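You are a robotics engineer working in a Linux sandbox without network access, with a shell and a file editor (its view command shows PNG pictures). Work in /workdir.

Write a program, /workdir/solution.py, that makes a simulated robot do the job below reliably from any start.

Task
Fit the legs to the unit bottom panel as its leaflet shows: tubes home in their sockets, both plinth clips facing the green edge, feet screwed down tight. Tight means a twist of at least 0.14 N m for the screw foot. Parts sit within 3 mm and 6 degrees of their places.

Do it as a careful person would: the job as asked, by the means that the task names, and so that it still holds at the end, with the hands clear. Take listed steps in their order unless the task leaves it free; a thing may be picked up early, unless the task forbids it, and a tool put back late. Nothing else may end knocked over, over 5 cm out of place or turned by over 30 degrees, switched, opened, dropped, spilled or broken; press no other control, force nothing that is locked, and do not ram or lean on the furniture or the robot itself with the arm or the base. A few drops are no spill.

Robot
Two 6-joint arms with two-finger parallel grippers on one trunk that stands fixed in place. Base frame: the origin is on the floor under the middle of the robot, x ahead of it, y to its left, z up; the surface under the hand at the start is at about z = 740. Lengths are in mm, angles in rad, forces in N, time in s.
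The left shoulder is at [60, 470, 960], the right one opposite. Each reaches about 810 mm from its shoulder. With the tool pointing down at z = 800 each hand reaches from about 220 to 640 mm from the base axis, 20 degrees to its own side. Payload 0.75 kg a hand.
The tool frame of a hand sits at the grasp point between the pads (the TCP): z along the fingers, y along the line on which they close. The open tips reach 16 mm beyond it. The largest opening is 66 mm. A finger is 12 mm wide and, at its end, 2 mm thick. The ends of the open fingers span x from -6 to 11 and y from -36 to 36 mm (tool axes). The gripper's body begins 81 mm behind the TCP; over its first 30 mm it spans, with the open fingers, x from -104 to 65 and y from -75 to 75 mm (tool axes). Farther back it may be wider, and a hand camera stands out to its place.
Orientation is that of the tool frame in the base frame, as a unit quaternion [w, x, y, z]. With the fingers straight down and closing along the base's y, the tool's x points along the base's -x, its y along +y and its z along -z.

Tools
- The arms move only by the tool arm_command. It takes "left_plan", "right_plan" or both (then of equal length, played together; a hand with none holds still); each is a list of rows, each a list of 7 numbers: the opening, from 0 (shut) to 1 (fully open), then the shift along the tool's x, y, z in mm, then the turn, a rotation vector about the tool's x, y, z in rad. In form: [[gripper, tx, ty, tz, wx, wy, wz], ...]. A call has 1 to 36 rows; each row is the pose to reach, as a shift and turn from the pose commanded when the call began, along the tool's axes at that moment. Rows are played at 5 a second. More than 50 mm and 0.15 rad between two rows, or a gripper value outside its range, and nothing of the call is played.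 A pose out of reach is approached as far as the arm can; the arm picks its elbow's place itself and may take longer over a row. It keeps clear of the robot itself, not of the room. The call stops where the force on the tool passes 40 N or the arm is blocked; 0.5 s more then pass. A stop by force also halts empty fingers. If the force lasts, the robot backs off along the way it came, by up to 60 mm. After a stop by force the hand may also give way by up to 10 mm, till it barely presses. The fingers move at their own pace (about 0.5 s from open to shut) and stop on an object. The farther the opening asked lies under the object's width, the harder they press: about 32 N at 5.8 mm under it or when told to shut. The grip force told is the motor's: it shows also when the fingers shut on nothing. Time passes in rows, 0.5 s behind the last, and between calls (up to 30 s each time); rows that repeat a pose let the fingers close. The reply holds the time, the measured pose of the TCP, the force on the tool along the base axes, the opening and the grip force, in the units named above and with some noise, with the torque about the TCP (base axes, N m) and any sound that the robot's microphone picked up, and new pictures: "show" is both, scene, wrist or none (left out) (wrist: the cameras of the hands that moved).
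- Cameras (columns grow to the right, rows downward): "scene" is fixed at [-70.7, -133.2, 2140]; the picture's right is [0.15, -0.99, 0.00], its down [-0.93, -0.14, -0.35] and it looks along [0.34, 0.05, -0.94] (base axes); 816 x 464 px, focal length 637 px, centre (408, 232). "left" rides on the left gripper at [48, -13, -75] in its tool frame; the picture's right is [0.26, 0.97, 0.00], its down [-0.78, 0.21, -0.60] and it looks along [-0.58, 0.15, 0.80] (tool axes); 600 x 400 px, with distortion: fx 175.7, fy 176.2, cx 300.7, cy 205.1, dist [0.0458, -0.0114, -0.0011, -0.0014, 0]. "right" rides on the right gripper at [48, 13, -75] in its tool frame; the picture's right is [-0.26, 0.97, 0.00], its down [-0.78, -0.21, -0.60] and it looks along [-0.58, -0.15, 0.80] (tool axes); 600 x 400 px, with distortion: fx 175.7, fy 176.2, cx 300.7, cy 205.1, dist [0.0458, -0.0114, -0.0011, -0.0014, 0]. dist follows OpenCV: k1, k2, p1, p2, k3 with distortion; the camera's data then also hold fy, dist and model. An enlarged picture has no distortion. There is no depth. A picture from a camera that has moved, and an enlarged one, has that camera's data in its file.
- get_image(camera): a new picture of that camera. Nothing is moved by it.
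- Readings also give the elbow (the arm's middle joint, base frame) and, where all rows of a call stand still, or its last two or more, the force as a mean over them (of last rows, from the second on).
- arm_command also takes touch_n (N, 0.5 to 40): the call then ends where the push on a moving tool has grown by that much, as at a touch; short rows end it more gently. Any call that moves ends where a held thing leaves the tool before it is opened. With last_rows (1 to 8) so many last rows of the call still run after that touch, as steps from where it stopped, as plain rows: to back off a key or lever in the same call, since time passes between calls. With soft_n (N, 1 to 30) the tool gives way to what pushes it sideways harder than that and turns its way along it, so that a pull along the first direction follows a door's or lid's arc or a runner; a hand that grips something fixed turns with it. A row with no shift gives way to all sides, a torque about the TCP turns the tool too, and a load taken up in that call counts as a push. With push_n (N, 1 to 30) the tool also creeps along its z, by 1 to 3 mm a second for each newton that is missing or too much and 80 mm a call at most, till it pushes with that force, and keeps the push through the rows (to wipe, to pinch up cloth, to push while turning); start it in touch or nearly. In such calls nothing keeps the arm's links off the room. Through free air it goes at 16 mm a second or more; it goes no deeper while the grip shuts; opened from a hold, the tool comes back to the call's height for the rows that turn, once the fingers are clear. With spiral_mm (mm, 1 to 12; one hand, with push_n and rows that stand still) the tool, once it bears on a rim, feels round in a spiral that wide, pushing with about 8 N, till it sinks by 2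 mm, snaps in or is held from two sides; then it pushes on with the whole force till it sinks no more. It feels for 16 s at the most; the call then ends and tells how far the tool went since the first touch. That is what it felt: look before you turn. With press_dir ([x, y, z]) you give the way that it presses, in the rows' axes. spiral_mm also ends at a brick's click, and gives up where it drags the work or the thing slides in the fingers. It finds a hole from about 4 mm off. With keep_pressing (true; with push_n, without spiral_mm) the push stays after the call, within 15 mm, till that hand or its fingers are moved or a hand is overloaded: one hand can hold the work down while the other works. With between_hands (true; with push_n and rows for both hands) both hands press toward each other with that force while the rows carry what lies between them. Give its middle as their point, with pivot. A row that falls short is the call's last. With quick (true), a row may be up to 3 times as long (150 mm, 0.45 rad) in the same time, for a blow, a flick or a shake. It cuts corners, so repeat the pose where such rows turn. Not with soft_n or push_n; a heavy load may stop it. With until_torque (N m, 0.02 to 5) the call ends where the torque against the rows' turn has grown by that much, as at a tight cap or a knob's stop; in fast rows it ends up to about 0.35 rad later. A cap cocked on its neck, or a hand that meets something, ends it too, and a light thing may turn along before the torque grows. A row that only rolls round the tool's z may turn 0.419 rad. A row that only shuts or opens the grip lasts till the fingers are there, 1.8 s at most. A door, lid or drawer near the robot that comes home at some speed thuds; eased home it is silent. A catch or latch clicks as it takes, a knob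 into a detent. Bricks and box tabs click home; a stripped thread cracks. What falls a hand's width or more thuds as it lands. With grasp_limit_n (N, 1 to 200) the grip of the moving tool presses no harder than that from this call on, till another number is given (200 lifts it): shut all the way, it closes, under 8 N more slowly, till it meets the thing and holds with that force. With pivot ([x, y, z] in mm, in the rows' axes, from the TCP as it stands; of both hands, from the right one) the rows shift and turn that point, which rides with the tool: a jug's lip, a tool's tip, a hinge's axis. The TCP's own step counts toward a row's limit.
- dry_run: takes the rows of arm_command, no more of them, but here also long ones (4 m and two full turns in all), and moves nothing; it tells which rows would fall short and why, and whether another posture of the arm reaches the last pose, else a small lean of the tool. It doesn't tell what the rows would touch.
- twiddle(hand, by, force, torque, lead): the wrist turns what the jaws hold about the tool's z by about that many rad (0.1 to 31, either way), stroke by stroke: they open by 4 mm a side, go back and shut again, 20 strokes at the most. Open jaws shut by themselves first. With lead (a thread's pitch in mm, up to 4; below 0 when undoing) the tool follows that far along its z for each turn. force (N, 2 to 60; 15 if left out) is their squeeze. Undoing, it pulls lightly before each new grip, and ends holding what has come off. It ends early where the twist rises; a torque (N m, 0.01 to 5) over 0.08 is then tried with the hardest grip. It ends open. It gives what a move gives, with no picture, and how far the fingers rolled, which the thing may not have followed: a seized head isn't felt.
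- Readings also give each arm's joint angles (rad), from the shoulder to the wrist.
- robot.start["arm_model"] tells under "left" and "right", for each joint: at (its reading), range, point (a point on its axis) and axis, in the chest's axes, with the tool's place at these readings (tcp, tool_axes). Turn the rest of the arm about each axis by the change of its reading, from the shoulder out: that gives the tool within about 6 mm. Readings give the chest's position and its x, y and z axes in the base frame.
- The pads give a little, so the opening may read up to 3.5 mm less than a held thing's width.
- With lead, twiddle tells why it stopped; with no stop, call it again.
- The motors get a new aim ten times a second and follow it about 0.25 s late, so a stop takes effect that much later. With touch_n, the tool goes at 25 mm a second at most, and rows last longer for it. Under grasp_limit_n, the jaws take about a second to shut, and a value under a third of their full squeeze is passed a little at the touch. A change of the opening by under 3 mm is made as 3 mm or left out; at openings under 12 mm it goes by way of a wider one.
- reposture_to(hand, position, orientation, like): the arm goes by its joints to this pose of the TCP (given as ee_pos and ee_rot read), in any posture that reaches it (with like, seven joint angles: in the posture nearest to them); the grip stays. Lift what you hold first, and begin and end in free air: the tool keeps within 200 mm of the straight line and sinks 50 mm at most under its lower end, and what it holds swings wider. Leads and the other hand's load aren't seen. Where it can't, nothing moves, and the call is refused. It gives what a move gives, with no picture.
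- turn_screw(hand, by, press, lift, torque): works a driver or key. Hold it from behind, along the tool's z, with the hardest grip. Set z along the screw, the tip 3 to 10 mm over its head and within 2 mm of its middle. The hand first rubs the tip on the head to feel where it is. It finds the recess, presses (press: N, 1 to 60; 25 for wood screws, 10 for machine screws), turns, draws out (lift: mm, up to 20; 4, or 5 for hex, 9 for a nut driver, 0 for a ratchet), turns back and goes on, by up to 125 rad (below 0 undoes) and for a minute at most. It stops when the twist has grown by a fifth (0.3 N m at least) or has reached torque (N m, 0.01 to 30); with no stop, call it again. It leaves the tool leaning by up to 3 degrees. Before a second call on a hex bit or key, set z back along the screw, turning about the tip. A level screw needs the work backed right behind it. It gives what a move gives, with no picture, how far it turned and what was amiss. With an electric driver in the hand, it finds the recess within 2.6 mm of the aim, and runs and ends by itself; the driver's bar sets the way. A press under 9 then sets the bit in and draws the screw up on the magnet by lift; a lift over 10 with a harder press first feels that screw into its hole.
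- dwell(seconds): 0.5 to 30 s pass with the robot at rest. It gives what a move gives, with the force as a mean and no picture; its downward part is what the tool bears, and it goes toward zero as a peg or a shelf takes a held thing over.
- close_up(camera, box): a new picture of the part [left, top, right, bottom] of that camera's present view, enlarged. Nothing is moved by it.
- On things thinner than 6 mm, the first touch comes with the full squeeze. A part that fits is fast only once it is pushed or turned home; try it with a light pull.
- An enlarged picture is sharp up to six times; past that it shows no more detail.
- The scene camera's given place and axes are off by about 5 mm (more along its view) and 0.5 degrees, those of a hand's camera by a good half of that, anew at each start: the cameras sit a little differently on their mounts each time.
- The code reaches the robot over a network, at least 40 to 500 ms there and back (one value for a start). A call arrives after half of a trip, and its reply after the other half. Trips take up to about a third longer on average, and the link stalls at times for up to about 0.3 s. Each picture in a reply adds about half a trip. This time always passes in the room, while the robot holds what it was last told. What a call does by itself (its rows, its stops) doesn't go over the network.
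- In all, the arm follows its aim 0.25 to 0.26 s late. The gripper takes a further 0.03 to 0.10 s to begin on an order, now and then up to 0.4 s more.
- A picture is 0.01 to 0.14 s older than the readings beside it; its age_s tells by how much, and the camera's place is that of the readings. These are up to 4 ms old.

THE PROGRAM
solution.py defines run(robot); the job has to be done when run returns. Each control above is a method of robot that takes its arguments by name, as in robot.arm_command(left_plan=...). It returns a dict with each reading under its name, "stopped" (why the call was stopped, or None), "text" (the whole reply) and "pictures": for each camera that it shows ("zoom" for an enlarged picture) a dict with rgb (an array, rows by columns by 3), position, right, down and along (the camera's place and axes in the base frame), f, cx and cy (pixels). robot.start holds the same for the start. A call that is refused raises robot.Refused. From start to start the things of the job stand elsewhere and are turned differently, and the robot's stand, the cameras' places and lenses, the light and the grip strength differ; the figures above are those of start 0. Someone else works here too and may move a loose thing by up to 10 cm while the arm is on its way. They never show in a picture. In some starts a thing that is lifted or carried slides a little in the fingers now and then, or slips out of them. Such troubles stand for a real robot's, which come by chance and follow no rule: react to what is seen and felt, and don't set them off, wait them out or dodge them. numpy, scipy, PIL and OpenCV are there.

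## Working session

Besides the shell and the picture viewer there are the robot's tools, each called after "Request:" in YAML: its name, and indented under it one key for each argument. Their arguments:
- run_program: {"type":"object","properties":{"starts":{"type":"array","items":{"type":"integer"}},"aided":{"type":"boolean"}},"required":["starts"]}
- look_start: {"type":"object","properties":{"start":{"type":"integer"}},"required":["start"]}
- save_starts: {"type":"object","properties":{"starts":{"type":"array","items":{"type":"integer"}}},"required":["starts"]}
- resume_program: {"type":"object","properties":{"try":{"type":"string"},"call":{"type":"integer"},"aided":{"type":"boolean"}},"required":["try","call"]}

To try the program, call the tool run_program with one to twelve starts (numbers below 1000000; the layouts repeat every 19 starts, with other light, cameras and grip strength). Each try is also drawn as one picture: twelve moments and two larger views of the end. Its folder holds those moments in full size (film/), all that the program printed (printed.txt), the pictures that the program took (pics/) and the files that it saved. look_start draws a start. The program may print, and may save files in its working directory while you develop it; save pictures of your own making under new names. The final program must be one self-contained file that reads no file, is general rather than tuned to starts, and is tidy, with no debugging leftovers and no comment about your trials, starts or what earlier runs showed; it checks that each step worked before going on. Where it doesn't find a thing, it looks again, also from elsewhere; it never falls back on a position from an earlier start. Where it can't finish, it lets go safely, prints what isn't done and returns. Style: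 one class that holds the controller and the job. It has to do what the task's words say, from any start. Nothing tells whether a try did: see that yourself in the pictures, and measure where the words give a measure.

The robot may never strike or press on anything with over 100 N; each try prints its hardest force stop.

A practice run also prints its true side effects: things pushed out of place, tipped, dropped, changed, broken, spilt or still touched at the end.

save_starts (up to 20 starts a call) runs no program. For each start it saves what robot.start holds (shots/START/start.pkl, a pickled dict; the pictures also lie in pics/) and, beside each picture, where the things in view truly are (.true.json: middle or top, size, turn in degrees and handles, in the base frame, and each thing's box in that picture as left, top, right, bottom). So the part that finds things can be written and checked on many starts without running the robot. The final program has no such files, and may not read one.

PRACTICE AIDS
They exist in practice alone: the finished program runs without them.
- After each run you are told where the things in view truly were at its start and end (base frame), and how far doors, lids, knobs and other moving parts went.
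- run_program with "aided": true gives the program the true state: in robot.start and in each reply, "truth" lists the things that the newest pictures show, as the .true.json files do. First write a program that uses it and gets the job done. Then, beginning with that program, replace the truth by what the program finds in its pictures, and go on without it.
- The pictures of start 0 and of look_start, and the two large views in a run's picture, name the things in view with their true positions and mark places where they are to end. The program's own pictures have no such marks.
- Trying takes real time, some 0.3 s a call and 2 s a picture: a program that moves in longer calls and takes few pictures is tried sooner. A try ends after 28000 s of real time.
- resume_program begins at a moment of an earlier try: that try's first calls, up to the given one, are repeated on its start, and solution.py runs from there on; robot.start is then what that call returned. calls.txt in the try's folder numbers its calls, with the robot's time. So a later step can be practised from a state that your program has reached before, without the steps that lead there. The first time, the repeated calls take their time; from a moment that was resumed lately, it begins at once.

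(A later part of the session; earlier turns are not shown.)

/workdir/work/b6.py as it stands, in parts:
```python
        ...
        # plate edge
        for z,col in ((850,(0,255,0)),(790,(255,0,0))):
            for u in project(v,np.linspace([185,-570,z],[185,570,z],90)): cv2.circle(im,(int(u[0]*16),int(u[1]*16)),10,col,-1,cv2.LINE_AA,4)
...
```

View /workdir/work/a.png

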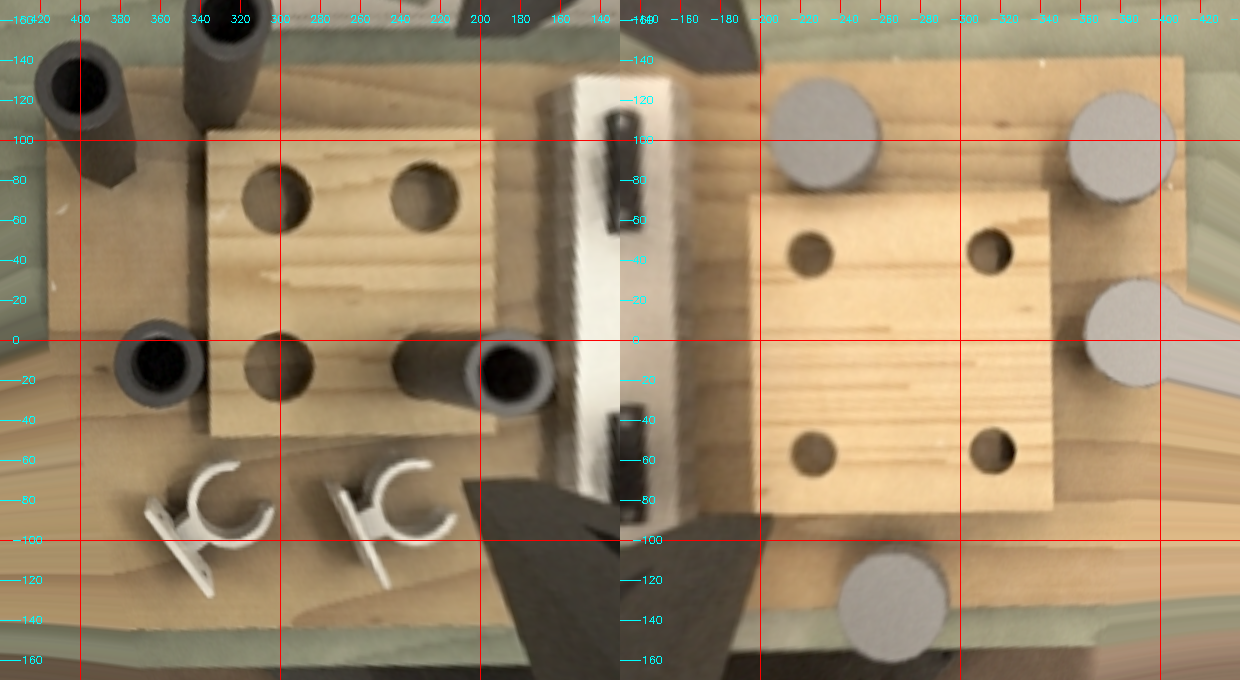

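```bash
cd /workdir; sed -i 's/for u in project(v,\(np.linspace([^)]*)\))/for u in np.clip(project(v,\1),-99,999)/' work/b6.py; sed -i 's/for z,col in ((850,(0,255,0)),(790,(255,0,0)))/for z,col in ((850,(0,255,0)),(790,(255,0,0)))/; s/185,/178,/g' work/b6.py; python3 work/b6.py | tail -1
```

```text
{'name': 'unit legs leaflet', 'centre': [641.0, 58.0, 873.0], 'size': [420.0, 193.0, 265.0], 'yaw': -88.0, 'tilt': 0, 'foot_top_z': [740.0, 1005.0]}
```

View /workdir/work/a.png

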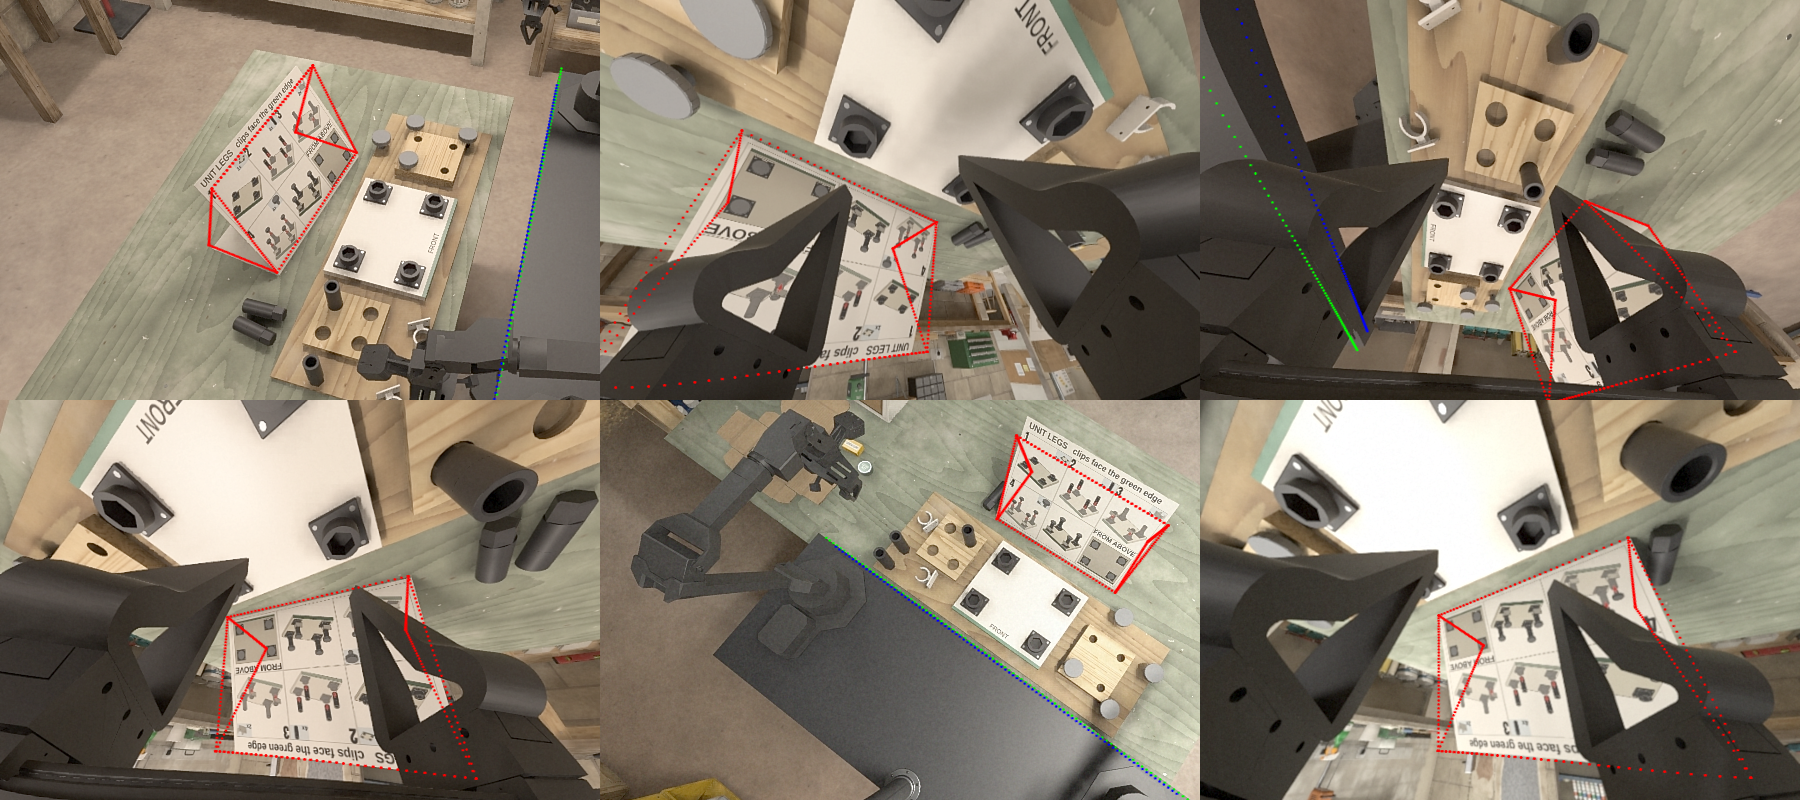

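```bash
cd /workdir; ls; ls src work runs; wc -l src/*.py work/*.py
```

```text
__pycache__
pics
runs
shots
solution.py
src
start0
work
runs:
002_start1
003_start0
003_start2
004_start0
004_start2
004_start6
005_start2
006_start0
007_start14
008_start14
009_start14
010_start14
011_start14
012_start14
013_start14
014_start19
014_start20
014_start21
014_start22
014_start23
014_start24
014_start25
014_start26
014_start27
014_start28
014_start29
014_start30

src:
10_geometry.py
20_shapes.py
30_vision.py
40_arm.py
50_control.py

work:
a.png
a1.py
a2.py
a3.py
a4.py
a5.py
a6.py
a7.py
a8.py
a9.py
b.png
b1.py
b2.py
b3.py
b4.py
b5.py
b6.py
base.py
build.sh
cal.pkl
dev.py
devtail.py
e1.py
e10.py
e2.py
e3.py
e4.py
e5.py
e6.py
e7.py
e8.py
e9.py
ex.py
m0.png
m1.png
m2.png
m3.png
m4.png
mont.py
survey.py
vis0.py
  100 src/10_geometry.py
  148 src/20_shapes.py
  145 src/30_vision.py
   66 src/40_arm.py
  239 src/50_control.py
   16 work/a1.py
   15 work/a2.py
   16 work/a3.py
   26 work/a4.py
   28 work/a5.py
   12 work/a6.py
   32 work/a7.py
   35 work/a8.py
   13 work/a9.py
   15 work/b1.py
   17 work/b2.py
   14 work/b3.py
   17 work/b4.py
   10 work/b5.py
   19 work/b6.py
   64 work/base.py
   47 work/dev.py
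   37 work/devtail.py
   29 work/e1.py
   12 work/e10.py
   42 work/e2.py
   24 work/e3.py
   16 work/e4.py
   19 work/e5.py
   27 work/e6.py
   23 work/e7.py
   15 work/e8.py
   21 work/e9.py
   44 work/ex.py
   11 work/mont.py
   18 work/survey.py
   14 work/vis0.py
 1446 total
```

```bash
cd /workdir; cat src/10_geometry.py src/20_shapes.py src/30_vision.py
```

```text
from types import SimpleNamespace as Record

import cv2
import numpy as np
from scipy.spatial import ConvexHull
from scipy.spatial.transform import Rotation

DEG = np.pi / 180
UP = np.array([0.0, 0.0, 1.0])


# ---------------------------------------------------------------- geometry

def pose(R=np.eye(3), p=(0, 0, 0)):
    T = np.eye(4)
    T[:3, :3], T[:3, 3] = R, p
    return T


def inverse(T):
    return pose(T[:3, :3].T, -T[:3, :3].T @ T[:3, 3])


def rot(vector):
    return cv2.Rodrigues(np.asarray(vector, float))[0]


def rotvec(R):
    return Rotation.from_matrix(R).as_rotvec()


def shift(x=0.0, y=0.0, z=0.0):
    return pose(p=(x, y, z))


def upright(p, yaw=0.0):
    return pose(rot(UP * yaw), p)


def step(twist):
    """The pose for a shift and a rotation vector."""
    return pose(rot(twist[3:]), twist[:3])


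def twist_of(T):
    return np.r_[T[:3, 3], rotvec(T[:3, :3])]


def moved(T, points):
    return np.asarray(points, float) @ T[:3, :3].T + T[:3, 3]


def adjoint(T):
    """Carries small twists from the frame T into the frame that T is given in."""
    R = T[:3, :3]
    return np.block([[R, np.cross(T[:3, 3], R.T).T], [np.zeros((3, 3)), R]])


def unit(v):
    return v / np.maximum(np.linalg.norm(v, axis=-1, keepdims=True), 1e-9)


def wrap(angle, period=2 * np.pi):
    return (angle + period / 2) % period - period / 2


def bearing(v):
    return np.arctan2(v[1], v[0])


def flat(angle):
    return np.array([np.cos(angle), np.sin(angle), 0.0])


def gap(a, b):
    """Level distance between two points."""
    return float(np.hypot(a[0] - b[0], a[1] - b[1]))


def attitude(heading, lean):
    """Tool axes with the jaws level and the fingers leaning from straight down toward a heading."""
    return rot(UP * heading) @ rot([0, np.pi - lean, 0])


def orthonormal(M):
    u, _, vt = np.linalg.svd(np.asarray(M, float))
    return u @ vt


def between(A, B, share):
    """The pose that share of the way from A to B."""
    turn = rotvec(A[:3, :3].T @ B[:3, :3])
    return pose(A[:3, :3] @ rot(turn * share), A[:3, 3] + (B[:3, 3] - A[:3, 3]) * share)


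def apart(A, B):
    """Distance and angle between two poses."""
    d = twist_of(inverse(A) @ B)
    return np.linalg.norm(d[:3]), np.linalg.norm(d[3:])


# ---------------------------------------------------------------- shapes of the parts

def polygon(radius, corners, middle=(0, 0)):
    a = np.arange(corners) * 2 * np.pi / corners
    return np.c_[np.cos(a), np.sin(a)] * radius + middle


def rectangle(x0, x1, y0, y1):
    return np.array([[x0, y0], [x1, y0], [x1, y1], [x0, y1]], float)


def sides(outline):
    """Outward normals and offsets of a convex outline that runs anticlockwise."""
    d = np.roll(outline, -1, 0) - outline
    n = unit(np.c_[d[:, 1], -d[:, 0]])
    return n, (n * outline).sum(1)


def prism(outline, z0, z1, top, side, mark=None, radius=None):
    """A convex upright solid with the tones of its faces; mark is (outline, tone) on its top."""
    n, offset = sides(outline)
    normals = np.vstack([np.c_[n, np.zeros(len(n))], -UP, UP])
    middle = np.r_[outline.mean(0), (z0 + z1) / 2]
    return Record(outline=outline, z0=z0, z1=z1, top=top, side=side, mark=mark, radius=radius,
                  normals=normals, offsets=np.r_[offset, -z0, z1], middle=middle,
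                  bound=np.hypot(np.linalg.norm(outline - middle[:2], axis=1).max(), (z1 - z0) / 2))


def cylinder(radius, z0, z1, top, side, mark=None, middle=(0, 0)):
    return prism(polygon(radius, 32, middle), z0, z1, top, side, mark, radius)


# A tone is what a face is expected to look like: (brightness, warmth of colour).
HOLE, BLACK, BLACK_TOP = (0.0, 0.0), (0.12, 0.0), (0.2, 0.0)
GREY, GREY_TOP = (0.27, 0.0), (0.52, 0.0)
WHITE, WHITE_TOP, GREEN = (0.66, 0.0), (1.0, 0.0), (0.4, 0.0)
WOOD = (0.55, 0.35)

TABLE_Z, BOARD_Z, PANEL_Z = 740.0, 749.0, 767.0
SOCKETS = np.array([[-75.0, 105.0], [-75.0, -105.0], [75.0, 105.0], [75.0, -105.0]])  # green edge first
COLLAR_TOP, SOCKET_FLOOR = 30.0, 8.0  # over the panel's face
TUBE_LENGTH, TUBE_RADIUS, HEX_LENGTH = 96.0, 17.0, 22.0
FOOT_HEIGHT, FOOT_RADIUS, STEM_LENGTH = 44.0, 26.0, 30.0
CLIP_HEIGHT, RING_HEIGHT, RING_RADIUS, PLATE_FACE = 32.0, 19.0, 21.5, 34.4


def panel_shape():
    """Origin in the middle of the top face, x away from the green edge."""
    solids = [prism(rectangle(-125, 125, -150, 150), -18, 0, WHITE_TOP, (0.55, 0.2),
                    (rectangle(-126, -117, -150, 150), GREEN))]
    for x, y in SOCKETS:
        solids.append(prism(rectangle(x - 30, x + 30, y - 30, y + 30), 0, 8, BLACK_TOP, BLACK))
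        solids.append(cylinder(23, 8, COLLAR_TOP, BLACK_TOP, BLACK, (polygon(17.5, 6, (x, y)), HOLE), (x, y)))
    return solids


def tube_shape(with_hex=True):
    """Origin at the hexagonal end, with a corner of it along x."""
    end = (prism(polygon(17, 6), 0, HEX_LENGTH, BLACK, BLACK) if with_hex
           else cylinder(16, 0, HEX_LENGTH, BLACK, BLACK))
    return [end, cylinder(TUBE_RADIUS, HEX_LENGTH, TUBE_LENGTH, BLACK_TOP, BLACK, (polygon(11, 32), HOLE))]


def foot_shape():
    """Origin at the end of the stem."""
    return [cylinder(9.5, 0, STEM_LENGTH, BLACK, BLACK),
            cylinder(FOOT_RADIUS, STEM_LENGTH, FOOT_HEIGHT, GREY_TOP, GREY)]


def clip_shape():
    """Origin under the middle of the ring, x from the plate toward the ring's mouth."""
    solids = [prism(rectangle(-PLATE_FACE, 3.3 - PLATE_FACE, -25, 25), 0, CLIP_HEIGHT, WHITE_TOP, WHITE),
              prism(rectangle(3 - PLATE_FACE, -19, -7.6, 7.6), 0, RING_HEIGHT, WHITE_TOP, WHITE)]
    inner = np.linspace(48, 312, 14)
    outer = np.r_[39, inner[1:-1], 321]
    for k in range(13):
        piece = [flat(inner[k] * DEG) * 17.5, flat(outer[k] * DEG) * RING_RADIUS,
                 flat(outer[k + 1] * DEG) * RING_RADIUS, flat(inner[k + 1] * DEG) * 17.5]
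        solids.append(prism(np.array(piece)[:, :2], 0, RING_HEIGHT, WHITE_TOP, WHITE))
    return solids


def finger_shape(side):
    """A hull round one finger, with the origin in its pad."""
    corners = np.array([[k * x, side * y, z] for k in (-1, 1) for x, y, z in
                        [(7.5, -0.5, 17), (7.5, 3, 17), (19, -0.5, -36), (19, 20, -32), (30, -0.5, -54),
                         (30, 27, -54), (30, -0.5, -85), (30, 27, -85)]])
    planes = np.unique(ConvexHull(corners).equations.round(5), axis=0)
    return [Record(normals=planes[:, :3], offsets=-planes[:, 3], top=BLACK, side=BLACK, mark=None,
                   middle=np.array([0, side * 12, -40.0]), bound=62)]


FINGERS = {side: finger_shape(side) for side in (-1, 1)}
PANEL, TUBE, ROUND_TUBE, FOOT, CLIP = panel_shape(), tube_shape(), tube_shape(False), foot_shape(), clip_shape()
SEATED_TUBES = [[cylinder(TUBE_RADIUS, COLLAR_TOP, SOCKET_FLOOR + TUBE_LENGTH, BLACK_TOP, BLACK,
                          (polygon(11, 32, at), HOLE), at)] for at in SOCKETS]


def cast(things, eye, rays):
    """Distance, tone and number of the first of the (shape, pose) things that each ray meets."""
    depth = np.full(len(rays), np.inf)
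    tone = np.tile(WOOD, (len(rays), 1))
    owner = np.full(len(rays), -1)
    for number, (shape, T) in enumerate(things):
        origin, d = moved(inverse(T), eye), rays @ T[:3, :3]
        for s in shape:
            to = s.middle - origin
            along = d @ to
            near = np.flatnonzero((to @ to - along ** 2 < s.bound ** 2) & (along > -s.bound))
            if not len(near):
                continue
            slope = d[near] @ s.normals.T
            t = (s.offsets - s.normals @ origin) / np.where(np.abs(slope) < 1e-9, 1e-9, slope)
            entering = np.where(slope <= -1e-9, t, -np.inf)
            first, face = entering.max(1), entering.argmax(1)
            hit = (first < np.where(slope > -1e-9, t, np.inf).min(1)) & (first > 0) & (first < depth[near])
            k, on_top = near[hit], face[hit] == len(s.normals) - 1
            depth[k], owner[k] = first[hit], number
            tone[k] = np.where(on_top[:, None], s.top, s.side)
            if s.mark is not None:
                n, offset = sides(s.mark[0])
                spot = (origin + d[k] * depth[k, None])[:, :2]
                tone[k[on_top & (spot @ n.T < offset).all(1)]] = s.mark[1]
    return depth, tone, owner


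def edge_points(shape, eye, spacing):
    """Points and directions along all creases, marks and contours of a shape seen from eye."""
    lines = []
    for s in shape:
        rings = [(s.outline, s.z0), (s.outline, s.z1)] + ([(s.mark[0], s.z1)] if s.mark is not None else [])
        for outline, z in rings:
            a = np.c_[outline, np.full(len(outline), z)]
            lines.append(np.stack([a, np.roll(a, -1, 0)], 1))
        posts = s.outline
        if s.radius:
            to = eye[:2] - s.middle[:2]
            half = np.arccos(min(1.0, s.radius / max(np.linalg.norm(to), 1e-6)))
            posts = np.array([s.middle[:2] + s.radius * flat(bearing(to) + k * half)[:2] for k in (-1, 1)])
        lines.append(np.stack([np.c_[posts, np.full(len(posts), z)] for z in (s.z0, s.z1)], 1))
    lines = np.concatenate(lines)
    d = lines[:, 1] - lines[:, 0]
    count = np.maximum(1, np.round(np.linalg.norm(d, axis=1) / spacing)).astype(int)
    k = np.repeat(np.arange(len(lines)), count)
    share = (np.arange(len(k)) - np.repeat(np.cumsum(count) - count, count) + 0.5) / count[k]
    return lines[k, 0] + d[k] * share[:, None], unit(d[k])


# ---------------------------------------------------------------- pictures

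def make_view(picture, T=None):
    """A picture with its lens, its pose, and its brightness and warmth as two channels."""
    rgb = picture["rgb"].astype(np.float32) / 255
    light = cv2.GaussianBlur(rgb.mean(2), (0, 0), 0.6)
    soft = cv2.GaussianBlur(rgb, (0, 0), 0.9)
    warmth = (soft[..., 0] - soft[..., 2]) / (soft[..., 0] + soft[..., 2] + 0.25)
    told = pose(orthonormal(np.array([picture[k] for k in ("right", "down", "along")]).T), picture["position"])
    return Record(rgb=rgb, tones=np.dstack([light, warmth]), told=told, T=told if T is None else T,
                  f=np.array([picture["f"], picture.get("fy", picture["f"])]),
                  centre=np.array([picture["cx"], picture["cy"]]), dist=picture.get("dist"),
                  size=np.array(rgb.shape[1::-1]), screens=[])


def project(view, points):
    """Pixels of points given in the base frame."""
    p = (points - view.T[:3, 3]) @ view.T[:3, :3]
    xy = p[..., :2] / np.maximum(p[..., 2:], 1e-2)
    if view.dist is not None:
        k1, k2, p1, p2, k3 = view.dist
        x, y = xy[..., 0], xy[..., 1]
        r2 = np.minimum(x * x + y * y, 4.6)
        gain = 1 + r2 * (k1 + r2 * (k2 + r2 * k3))
        xy = np.stack([x * gain + 2 * p1 * x * y + p2 * (r2 + 2 * x * x),
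                       y * gain + 2 * p2 * x * y + p1 * (r2 + 2 * y * y)], -1)
    return xy * view.f + view.centre - 0.5


def in_picture(view, pixels, margin=3):
    return ((pixels > margin) & (pixels < view.size - 1 - margin)).all(-1)


def sample(image, pixels):
    """The image's values at pixels, an array of shape (rows, columns, 2)."""
    pixels = np.clip(pixels, -1e4, 1e4).astype(np.float32)
    return cv2.remap(image, pixels, None, cv2.INTER_LINEAR, borderMode=cv2.BORDER_REPLICATE)


def visible_edges(view, shape, T, others=(), spacing=3.0):
    """The edges of a shape that show in a view: points (own frame), the directions across them
    and the step in tone that is expected along those directions."""
    eye = view.T[:3, 3]
    local, along = edge_points(shape, moved(inverse(T), eye), spacing)
    points, along = moved(T, local), along @ T[:3, :3].T
    across = np.cross(along, unit(points - eye))
    keep = in_picture(view, project(view, points)) & (np.linalg.norm(across, axis=1) > 0.25)
    local, points, along, across = local[keep], points[keep], along[keep], unit(across[keep])
    count = len(points)
    rays = unit(np.vstack([points + 0.4 * across, points - 0.4 * across]) - eye)
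    depth, tone, owner = cast([(shape, T), *others], eye, rays)
    distance = np.linalg.norm(points - eye, axis=1)
    nearer = np.where(depth[:count] < depth[count:], owner[:count], owner[count:])
    change = tone[:count] - tone[count:]
    keep = ((nearer == 0) | (owner[:count] == 0) | (owner[count:] == 0)) & (np.abs(change).sum(1) > 0.05)
    keep &= np.abs(np.minimum(depth[:count], depth[count:]) - distance) < 6
    keep &= cast(view.screens, eye, rays[:count])[0] > distance
    R = T[:3, :3]
    return Record(points=local[keep], along=along[keep] @ R, across=across[keep] @ R, change=change[keep])


def edge_frames(view, edges, T):
    """Pixels of the edge points, and the normals to the edges there."""
    points = moved(T, edges.points)
    pixels = project(view, points)
    along = unit(project(view, points + 0.2 * edges.along @ T[:3, :3].T) - pixels)
    normal = np.c_[-along[:, 1], along[:, 0]]
    side = ((project(view, points + 0.2 * edges.across @ T[:3, :3].T) - pixels) * normal).sum(1)
    return pixels, normal * np.where(side < 0, -1, 1)[:, None]


def match_edges(view, edges, T, reach):
    """For each edge point the best step of tone within reach pixels: where it is, the normal, its strength."""
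    pixels, normal = edge_frames(view, edges, T)
    offsets = np.arange(-reach - 1.5, reach + 1.6, 0.5)
    line = pixels[:, None] + normal[:, None] * offsets[:, None]
    along = np.c_[-normal[:, 1], normal[:, 0]][:, None]
    profile = sum(sample(view.tones, line + k * along) for k in (-1.5, 0, 1.5)) / 3
    slope = profile[:, 4:] - profile[:, :-4]
    response = (slope * unit(edges.change)[:, None]).sum(2)
    offsets = offsets[2:-2]
    peak = (response[:, 1:-1] >= response[:, :-2]) & (response[:, 1:-1] > response[:, 2:])
    strength = response[:, 1:-1] / (0.15 + np.minimum(profile[:, 5:-1, 0], profile[:, 1:-5, 0]))
    merit = np.where(peak, np.minimum(strength, 0.5) * (1 - 0.5 * (offsets[1:-1] / reach) ** 2), 0)
    best, rows = merit.argmax(1), np.arange(len(pixels))
    a, b, c = (response[rows, best + k] for k in range(3))
    found = offsets[best + 1] + 0.25 * np.clip((c - a) / np.maximum(2 * b - a - c, 1e-6), -1, 1)
    strength = np.where(merit[rows, best] > 0, strength[rows, best], 0)
    return pixels + normal * found[:, None], normal, strength


def fit(views, shape, T, prior, others=(), reach=(8, 4, 2), spacing=3.0, start=None):
    """Fits a shape's edges to pictures. T is the expected pose and prior the covariance (or the six
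    deviations) of a twist in its frame. Gives the pose, the pictures' information about such a twist,
    the number of edge points in view and the share of them that was found."""
    prior = np.asarray(prior, float)
    stiffness = np.linalg.inv(np.diag(prior ** 2) if prior.ndim == 1 else prior)
    now = T if start is None else start
    information, seen, share = np.zeros((6, 6)), 0, 0.0
    sharpest = max(view.f[0] for view in views)
    for pixels in reach:
        sets = []
        for view in views:
            edges = visible_edges(view, shape, now, others, spacing)
            if len(edges.points):
                own = max(2.0, round(pixels * view.f[0] / sharpest))
                sets.append((view, edges, own, *match_edges(view, edges, now, own)))
        if not sets:
            return Record(T=T, information=np.zeros((6, 6)), seen=0, share=0.0)
        for narrowing in (1.0, 0.6, 0.4, 0.3):
            information, pull, found, wanted = np.zeros((6, 6)), np.zeros(6), 0.0, 0.0
            for view, edges, own, target, normal, strength in sets:
                at = project(view, moved(now, edges.points))
                miss = ((target - at) * normal).sum(1)
                J = np.stack([((project(view, moved(now @ step(d), edges.points)) - at) * normal).sum(1) / d.sum()
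                              for d in np.diag([0.02] * 3 + [2e-4] * 3)], 1)
                width = max(0.7, own * narrowing)
                trust = np.minimum(1, np.linalg.norm(edges.change, axis=1) / 0.25)
                weight = trust * np.clip(strength / 0.15, 0, 1) ** 2 / (1 + (miss / width) ** 2) ** 2
                weight /= (0.8 + 0.2 * own) ** 2
                information += J.T @ (J * weight[:, None])
                pull += J.T @ (weight * miss)
                found += (trust * ((strength > 0.06) & (np.abs(miss) < 1.5))).sum()
                wanted += trust.sum()
            now = now @ step(np.linalg.solve(information + stiffness, pull - stiffness @ twist_of(inverse(T) @ now)))
            seen, share = wanted, found / wanted
    return Record(T=now, information=information, seen=seen, share=share)


def agreement(view, edges, poses, blur):
    """How well the edges agree with a picture at each of many poses, from 0 to 1; blur in pixels."""
    if not len(edges.points):
        return np.zeros(len(poses))
    tones = cv2.GaussianBlur(view.tones, (0, 0), blur)
    poses = np.asarray(poses)
    R, p = poses[:, :3, :3].transpose(0, 2, 1), poses[:, None, :3, 3]
    points = edges.points @ R + p
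    pixels = project(view, points)
    normal = unit(project(view, points + 0.2 * edges.across @ R) - pixels) * (1 + blur)
    a, b = sample(tones, pixels + normal), sample(tones, pixels - normal)
    strength = ((a - b) * unit(edges.change)).sum(2) / (0.15 + np.minimum(a[..., 0], b[..., 0]))
    trust = np.minimum(1, np.linalg.norm(edges.change, axis=1) / 0.25)
    return (np.tanh(strength / 0.5) * in_picture(view, pixels)) @ trust / trust.sum()
```

```bash
cd /workdir; cat src/40_arm.py src/50_control.py
```

```text
# ---------------------------------------------------------------- an arm's kinematics

MOVING_JOINTS = [0, 1, 3, 4, 5, 6]
DROOP = np.array([0, 0.002, 0.0024, 0.02, 0.01, 0])  # rad for each N m of the arm's weight
FRICTION = np.array([0.0055, 0.013, 0.0095, 0.004, 0.005, 0.006])  # half of each joint's dead band, rad
JOINT_SETS = (np.arange(1, 64)[:, None] >> np.arange(6)) & 1


def make_arm(start, name):
    """An arm's lengths and limits. Its angles are counted as the right arm counts them."""
    model = start["arm_model"][name]
    points = np.array(model["point"])[MOVING_JOINTS]
    sign = np.where([1, 0, 0, 1, 0, 1], np.sign(model["axis"][0][2]), 1.0)
    at = np.array(model["at"])[MOVING_JOINTS] * sign
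    upper = points[2] - points[1]
    arm = Record(name=name, sign=sign, shoulder=points[1] + start["chest position"],
                 upper=np.linalg.norm(upper), bend=np.arctan2(upper @ flat(at[0]), upper[2]) - at[1],
                 fore=np.linalg.norm(points[4] - points[2]), hand=np.linalg.norm(model["tcp"] - points[4]),
                 limits=np.sort(np.array(model["range"])[MOVING_JOINTS] * sign[:, None], 1), q=at)
    arm.mount = inverse(chain(arm, at)[0]) @ make_view(start["pictures"][name]).told
    return arm


def chain(arm, q):
    """The tool's pose at these angles, and a point on each joint's axis with that axis."""
    R1 = rot(UP * q[0])
    elbow = arm.shoulder + arm.upper * R1 @ [np.sin(q[1] + arm.bend), 0, np.cos(q[1] + arm.bend)]
    R4 = R1 @ rot([0, q[1] + q[2], 0]) @ rot(UP * q[3])
    wrist = elbow + arm.fore * R4[:, 2]
    R6 = R4 @ rot([0, q[4], 0]) @ rot(UP * q[5])
    return (pose(R6, wrist + arm.hand * R6[:, 2]), np.array([arm.shoulder, arm.shoulder, elbow, wrist, wrist, wrist]),
            np.array([UP, R1[:, 1], R1[:, 1], R4[:, 2], R4[:, 1], R6[:, 2]]))


def jacobian(arm, q, point):
    _, points, axes = chain(arm, q)
    return np.vstack([np.cross(axes, point - points).T, axes.T])


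def angles_for(arm, T):
    """Joint angles for one or many tool poses, and the reach that is left over (mm)."""
    R = T[..., :3, :3]
    w = T[..., :3, 3] - arm.hand * R[..., 2] - arm.shoulder
    q1, span = np.arctan2(w[..., 1], w[..., 0]), np.linalg.norm(w, axis=-1)
    d = np.clip(span, 20, arm.upper + arm.fore - 0.01)
    rise = np.arctan2(np.hypot(w[..., 0], w[..., 1]), w[..., 2])
    upper = rise - np.arccos((arm.upper ** 2 + d ** 2 - arm.fore ** 2) / (2 * arm.upper * d))
    fore = rise + np.arccos((arm.fore ** 2 + d ** 2 - arm.upper ** 2) / (2 * arm.fore * d))
    c, s, cf, sf = np.cos(q1), np.sin(q1), np.cos(fore), np.sin(fore)
    rows = np.stack([np.stack([c * cf, s * cf, -sf], -1), np.stack([-s, c, 0 * c], -1),
                     np.stack([c * sf, s * sf, cf], -1)], -2)
    W = rows @ R
    q = [q1, upper - arm.bend, fore - upper + arm.bend, np.arctan2(W[..., 1, 2], W[..., 0, 2]),
         np.arccos(np.clip(W[..., 2, 2], -1, 1)), np.arctan2(W[..., 2, 1], -W[..., 2, 0])]
    return np.stack(q, -1), arm.upper + arm.fore - span


def weight_torques(arm, q):
    """Roughly what the arm's own weight asks of each joint, in N m."""
    T, points, axes = chain(arm, q)
    masses = [(1.2, (points[1] + points[2]) / 2, 2), (1.2, (points[2] + points[4]) / 2, 3),
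              (0.9, (points[4] + T[:3, 3]) / 2, 5)]
    return sum(kg * (np.cross(at - points, -0.0098 * UP) * axes).sum(1) * (np.arange(6) < carried)
               for kg, at, carried in masses)


class Trouble(Exception):
    """A step did not work out."""


class LegFitter:
    """Drives both arms and fits the legs.

    The motors' readings are a few degrees off, so a Kalman filter learns each arm's joint offsets and
    camera mount from every sight of the panel. All poses are true poses in the frame so found.
    """

    OFFSETS, MOUNT, SAG, LOCAL = slice(0, 6), slice(6, 12), slice(12, 18), slice(18, 24)
    SCENE, PANEL, RISE = slice(48, 54), slice(54, 57), 57
    LOCAL_ERROR = np.array([0.6] * 3 + [0.003] * 3)

    def __init__(self, robot):
        self.robot = robot
        self.arms = [make_arm(robot.start, name) for name in ("left", "right")]
        for k, arm in enumerate(self.arms):
            arm.states = slice(24 * k, 24 * k + 24)
            arm.held, arm.grip, arm.lag, arm.way, arm.friction = None, 1.0, np.zeros(6), np.zeros(6), FRICTION
            arm.sent = chain(arm, arm.q)[0]
        own = np.r_[0.015, 0.012, 0.012, 0.03, 0.03, 0.03, [2.5] * 3, [0.005] * 3,
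                    1e-5, 0.001, 0.002, 0.003, 0.003, 1e-5, self.LOCAL_ERROR]
        self.state = np.zeros(58)
        self.doubt = np.diag(np.r_[own, own, 5, 5, 10, [0.01] * 3, 30, 30, 0.2, 3] ** 2)
        self.panel, self.fitted, self.sounds = None, [], []
        self.note(robot.start)

    # ------------------------------------------------------------ where the hands truly are

    def note(self, reply):
        """Takes in the readings of a reply."""
        self.reply = reply
        for arm in self.arms:
            q = np.array(reply[arm.name + "_joint angles"])[MOVING_JOINTS] * arm.sign
            before, now = chain(arm, arm.q)[0], chain(arm, q)[0]
            J = jacobian(arm, q, now[:3, 3])[:3]
            arm.q = q + J.T @ np.linalg.solve(J @ J.T + 5e4 * np.eye(3), reply[arm.name + "_ee_pos"] - now[:3, 3])
            arm.opening, arm.force = reply[arm.name + "_opening"], np.array(reply[arm.name + "_force"])
            arm.torque = np.array(reply[arm.name + "_wrist_torque"])
            distance, angle = apart(before, now)
            kept = np.exp(-distance / 150 - angle / 0.8)
            k = np.arange(58)[arm.states][self.LOCAL]
            self.state[k] *= kept
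            self.doubt[k] *= kept
            self.doubt[:, k] *= kept
            self.doubt[k, k] += (1 - kept ** 2) * self.LOCAL_ERROR ** 2

    def tool(self, arm, q=None):
        q, own = arm.q if q is None else q, self.state[arm.states]
        true_angles = q + own[self.OFFSETS] + own[self.SAG] * weight_torques(arm, q)
        return shift(z=self.state[self.RISE]) @ chain(arm, true_angles)[0] @ step(own[self.LOCAL])

    def mount(self, arm):
        return arm.mount @ step(self.state[arm.states][self.MOUNT])

    def motor_angles(self, arm, T):
        """The readings at which the tool truly has the pose T."""
        own = self.state[arm.states]
        q, _ = angles_for(arm, shift(z=-self.state[self.RISE]) @ T @ inverse(step(own[self.LOCAL])))
        return q - own[self.OFFSETS] - own[self.SAG] * weight_torques(arm, q)

    def in_hand(self, arm):
        """The held part's pose in the tool frame. It is kept relative to the camera that saw it."""
        return self.mount(arm) @ arm.held.from_camera

    # ------------------------------------------------------------ pictures

    def view_of(self, picture, arm=None):
        view = make_view(picture)
        view.arm = arm
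        if arm is not None:
            view.q, view.opening = angles_for(arm, view.told @ inverse(arm.mount))[0], arm.opening
        return self.placed(view)

    def placed(self, view):
        """Gives a view the camera pose that is now believed."""
        if view.arm is None:
            view.T = shift(z=self.state[self.RISE]) @ view.told @ step(self.state[self.SCENE])
        else:
            tool = self.tool(view.arm, view.q)
            view.T = tool @ self.mount(view.arm)
            view.screens = [(FINGERS[k], tool @ shift(y=k * view.opening / 2)) for k in (-1, 1)]
        return view

    def picture(self, arm=None):
        """A new view from an arm's camera, or from the scene camera."""
        name = arm.name if arm else "scene"
        return self.view_of(self.robot.get_image(camera=name)["pictures"][name], arm)

    def close_up(self, view, points):
        """An enlarged view of these points, or None where they are out of the picture."""
        pixels = project(view, np.asarray(points))
        low, high = np.maximum(pixels.min(0) - 4, 0), np.minimum(pixels.max(0) + 4, view.size)
        if (high - low).min() < 8:
            return None
        box = [int(v) for v in (*low, *high)]
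        reply = self.robot.close_up(camera=view.arm.name if view.arm else "scene", box=box)
        return self.view_of(reply["pictures"]["zoom"], view.arm)

    def panel_influence(self, view):
        """How each state shifts the panel, as a twist in its own frame, in this view."""
        H = np.zeros((6, 58))
        H[2, self.RISE] = 1
        if view.arm is None:
            H[:, self.SCENE] = adjoint(view.T)
        else:
            J = jacobian(view.arm, view.q, np.zeros(3))
            H[:, view.arm.states] = np.hstack([J, adjoint(view.T), J * weight_torques(view.arm, view.q),
                                               adjoint(self.tool(view.arm, view.q))])
        H = -adjoint(inverse(self.panel)) @ H
        H[[0, 1, 5], self.PANEL] = np.eye(3)
        return H

    def assembly(self):
        """The panel with the tubes that are home in it, as one shape."""
        return PANEL + [solid for k in self.fitted for solid in SEATED_TUBES[k]]

    def sight_panel(self, views, others=()):
        """Fits the panel in views from one place and corrects the filter. Tells whether it was seen."""
        H, shape = self.panel_influence(views[0]), self.assembly()
        spread = H @ self.doubt @ H.T + np.diag([0.1] * 3 + [3e-4] * 3) ** 2
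        edges = visible_edges(views[0], shape, self.panel, others, 8.0)
        if len(edges.points) < 25:
            return False
        draws = np.random.default_rng(0).standard_normal((600, 6)) @ np.linalg.cholesky(spread).T
        guesses = [self.panel] + [self.panel @ step(d) for d in draws[:40]]
        pixels = np.array([project(views[0], moved(T, edges.points)) for T in guesses])
        unsure = np.median(np.linalg.norm(pixels - pixels[0], axis=2))
        starts = [self.panel]
        if unsure > 3:
            guesses += [self.panel @ step(1.3 * d) for d in draws]
            starts = [guesses[k] for k in np.argsort(-agreement(views[0], edges, guesses, min(unsure / 3, 3)))[:3]]
        fits = [fit(views[:1], shape, self.panel, spread, others, (8, 4, 2) if unsure > 3 else (5, 2), 4.0, T)
                for T in starts]
        best = max(fits, key=lambda f: f.share)
        if len(views) > 1:
            best = fit(views, shape, self.panel, spread, others, (6, 3), 2.5, best.T)
        if best.share < 0.55 or best.seen < 40:
            return False
        change = self.doubt @ H.T @ np.linalg.solve(spread, twist_of(inverse(self.panel) @ best.T))
        gain = best.information @ np.linalg.inv(np.eye(6) + spread @ best.information)
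        self.doubt -= self.doubt @ H.T @ gain @ H @ self.doubt
        self.doubt = (self.doubt + self.doubt.T) / 2
        self.state += change
        self.panel = self.panel @ upright([*change[self.PANEL][:2], 0], change[self.PANEL][2])
        for view in views:
            self.placed(view)
        return True

    # ------------------------------------------------------------ moving

    def play(self, arm, poses, grip=None, **options):
        """Sends commanded tool poses as rows, in as many calls as it takes. Tells whether none was stopped."""
        arm.grip = arm.grip if grip is None else grip
        rows, last = [], arm.sent
        for T in poses:
            distance, angle = apart(last, T)
            count = int(max(distance / 49, angle / 0.147)) + 1
            rows += [between(last, T, (k + 1) / count) for k in range(count)]
            last = T
        while rows:
            plan = [twist_of(inverse(arm.sent) @ T) for T in rows[:36]]
            plan = plan[:next((k for k, row in enumerate(plan) if np.linalg.norm(row[3:]) > 2), 36)]
            self.note(self.robot.arm_command(**{arm.name + "_plan": [[arm.grip, *row.tolist()] for row in plan]},
                                             **options))
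            arm.sent, rows = rows[len(plan) - 1], rows[len(plan):]
            if self.reply["stopped"]:
                arm.sent, arm.way = chain(arm, arm.q)[0], np.zeros(6)
                return False
        return True

    def trailing(self, arm, q):
        """How far each joint rests from its command, through weight and friction."""
        return arm.lag + DROOP * weight_torques(arm, q) - arm.way * arm.friction

    def learn_trailing(self, arm, gain):
        """Corrects the model of droop and friction by where the arm came to rest in free air."""
        surprise = gain * (arm.q - angles_for(arm, arm.sent)[0] - self.trailing(arm, arm.q))
        friction = np.clip(arm.friction - 0.3 * surprise * arm.way, 0.6 * FRICTION, 1.4 * FRICTION)
        arm.lag = arm.lag + surprise + arm.way * (friction - arm.friction)
        arm.friction = friction

    def follow(self, arm, angles, grip=None, **options):
        """Takes the motors through a list of angles, a row for each, allowing for friction."""
        poses, before = [], arm.q
        for q in angles:
            arm.way = np.clip(arm.way + (q - before) / 0.001, -1, 1)
            poses.append(chain(arm, q - self.trailing(arm, q))[0])
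            before = q
        return self.play(arm, poses, grip, **options)

    def line(self, arm, T, speed=200.0, grip=None, free=True, **options):
        """Takes the tool along a straight line to a true pose, easing off at the end."""
        start = self.tool(arm)
        distance, angle = apart(start, T)
        count = int(max(distance * 5 / speed, angle / 0.12)) + 1
        shares = [*(np.arange(1, count) / count), 1 - 0.25 / count, 1]
        done = self.follow(arm, [self.motor_angles(arm, between(start, T, s)) for s in shares], grip, **options)
        if done and free:
            self.learn_trailing(arm, 0.4)
        return done

    def nudge(self, arm, T, point, height_weight=0.4):
        """One small step toward a pose, by those joints alone that help more than their friction harms."""
        now = self.tool(arm)
        at = moved(now, point)
        weights = np.array([1, 1, height_weight, 45, 45, 35])
        miss = np.r_[moved(T, point) - at, rotvec(T[:3, :3] @ now[:3, :3].T)] * weights
        J = jacobian(arm, arm.q, at) * weights[:, None]
        used = J * JOINT_SETS[:, None]
        changes = np.linalg.solve(used.transpose(0, 2, 1) @ used + 25 * np.eye(6), (miss @ used)[..., None])[..., 0]
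        slack = JOINT_SETS * (0.12 * np.abs(np.sign(changes) - arm.way) * arm.friction + 2e-4)
        best = (((changes @ J.T - miss) ** 2).sum(1) + slack ** 2 @ (J ** 2).sum(0)).argmin()
        self.learn_trailing(arm, 1.0)
        arm.way = np.where(JOINT_SETS[best], np.sign(changes[best]), arm.way)
        q = arm.q + changes[best]
        return self.play(arm, [chain(arm, q - self.trailing(arm, q))[0]])

    def settle(self, arm, T, level=0.5, height=2.0, point=(0, 0, 0), tries=6):
        """Brings a point of the tool to within so many mm of where it is at the pose T."""
        for attempt in range(tries + 1):
            now = self.tool(arm)
            miss = moved(T, point) - moved(now, point)
            if np.hypot(*miss[:2]) < level and abs(miss[2]) < height and apart(now, T)[1] < 0.02:
                return True
            if attempt == tries or not self.nudge(arm, T, point):
                return False

    def take_posture(self, arm, T):
        """Goes to a pose by the joints, which also makes the commanded pose known again."""
        q = self.motor_angles(arm, T)
        goal = chain(arm, q)[0]
        x, y, z, w = Rotation.from_matrix(goal[:3, :3]).as_quat()
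        self.note(self.robot.reposture_to(hand=arm.name, position=goal[:3, 3].tolist(), orientation=[w, x, y, z],
                                          like=np.insert(q * arm.sign, 2, 0).tolist()))
        arm.sent, arm.way = goal, np.zeros(6)
```

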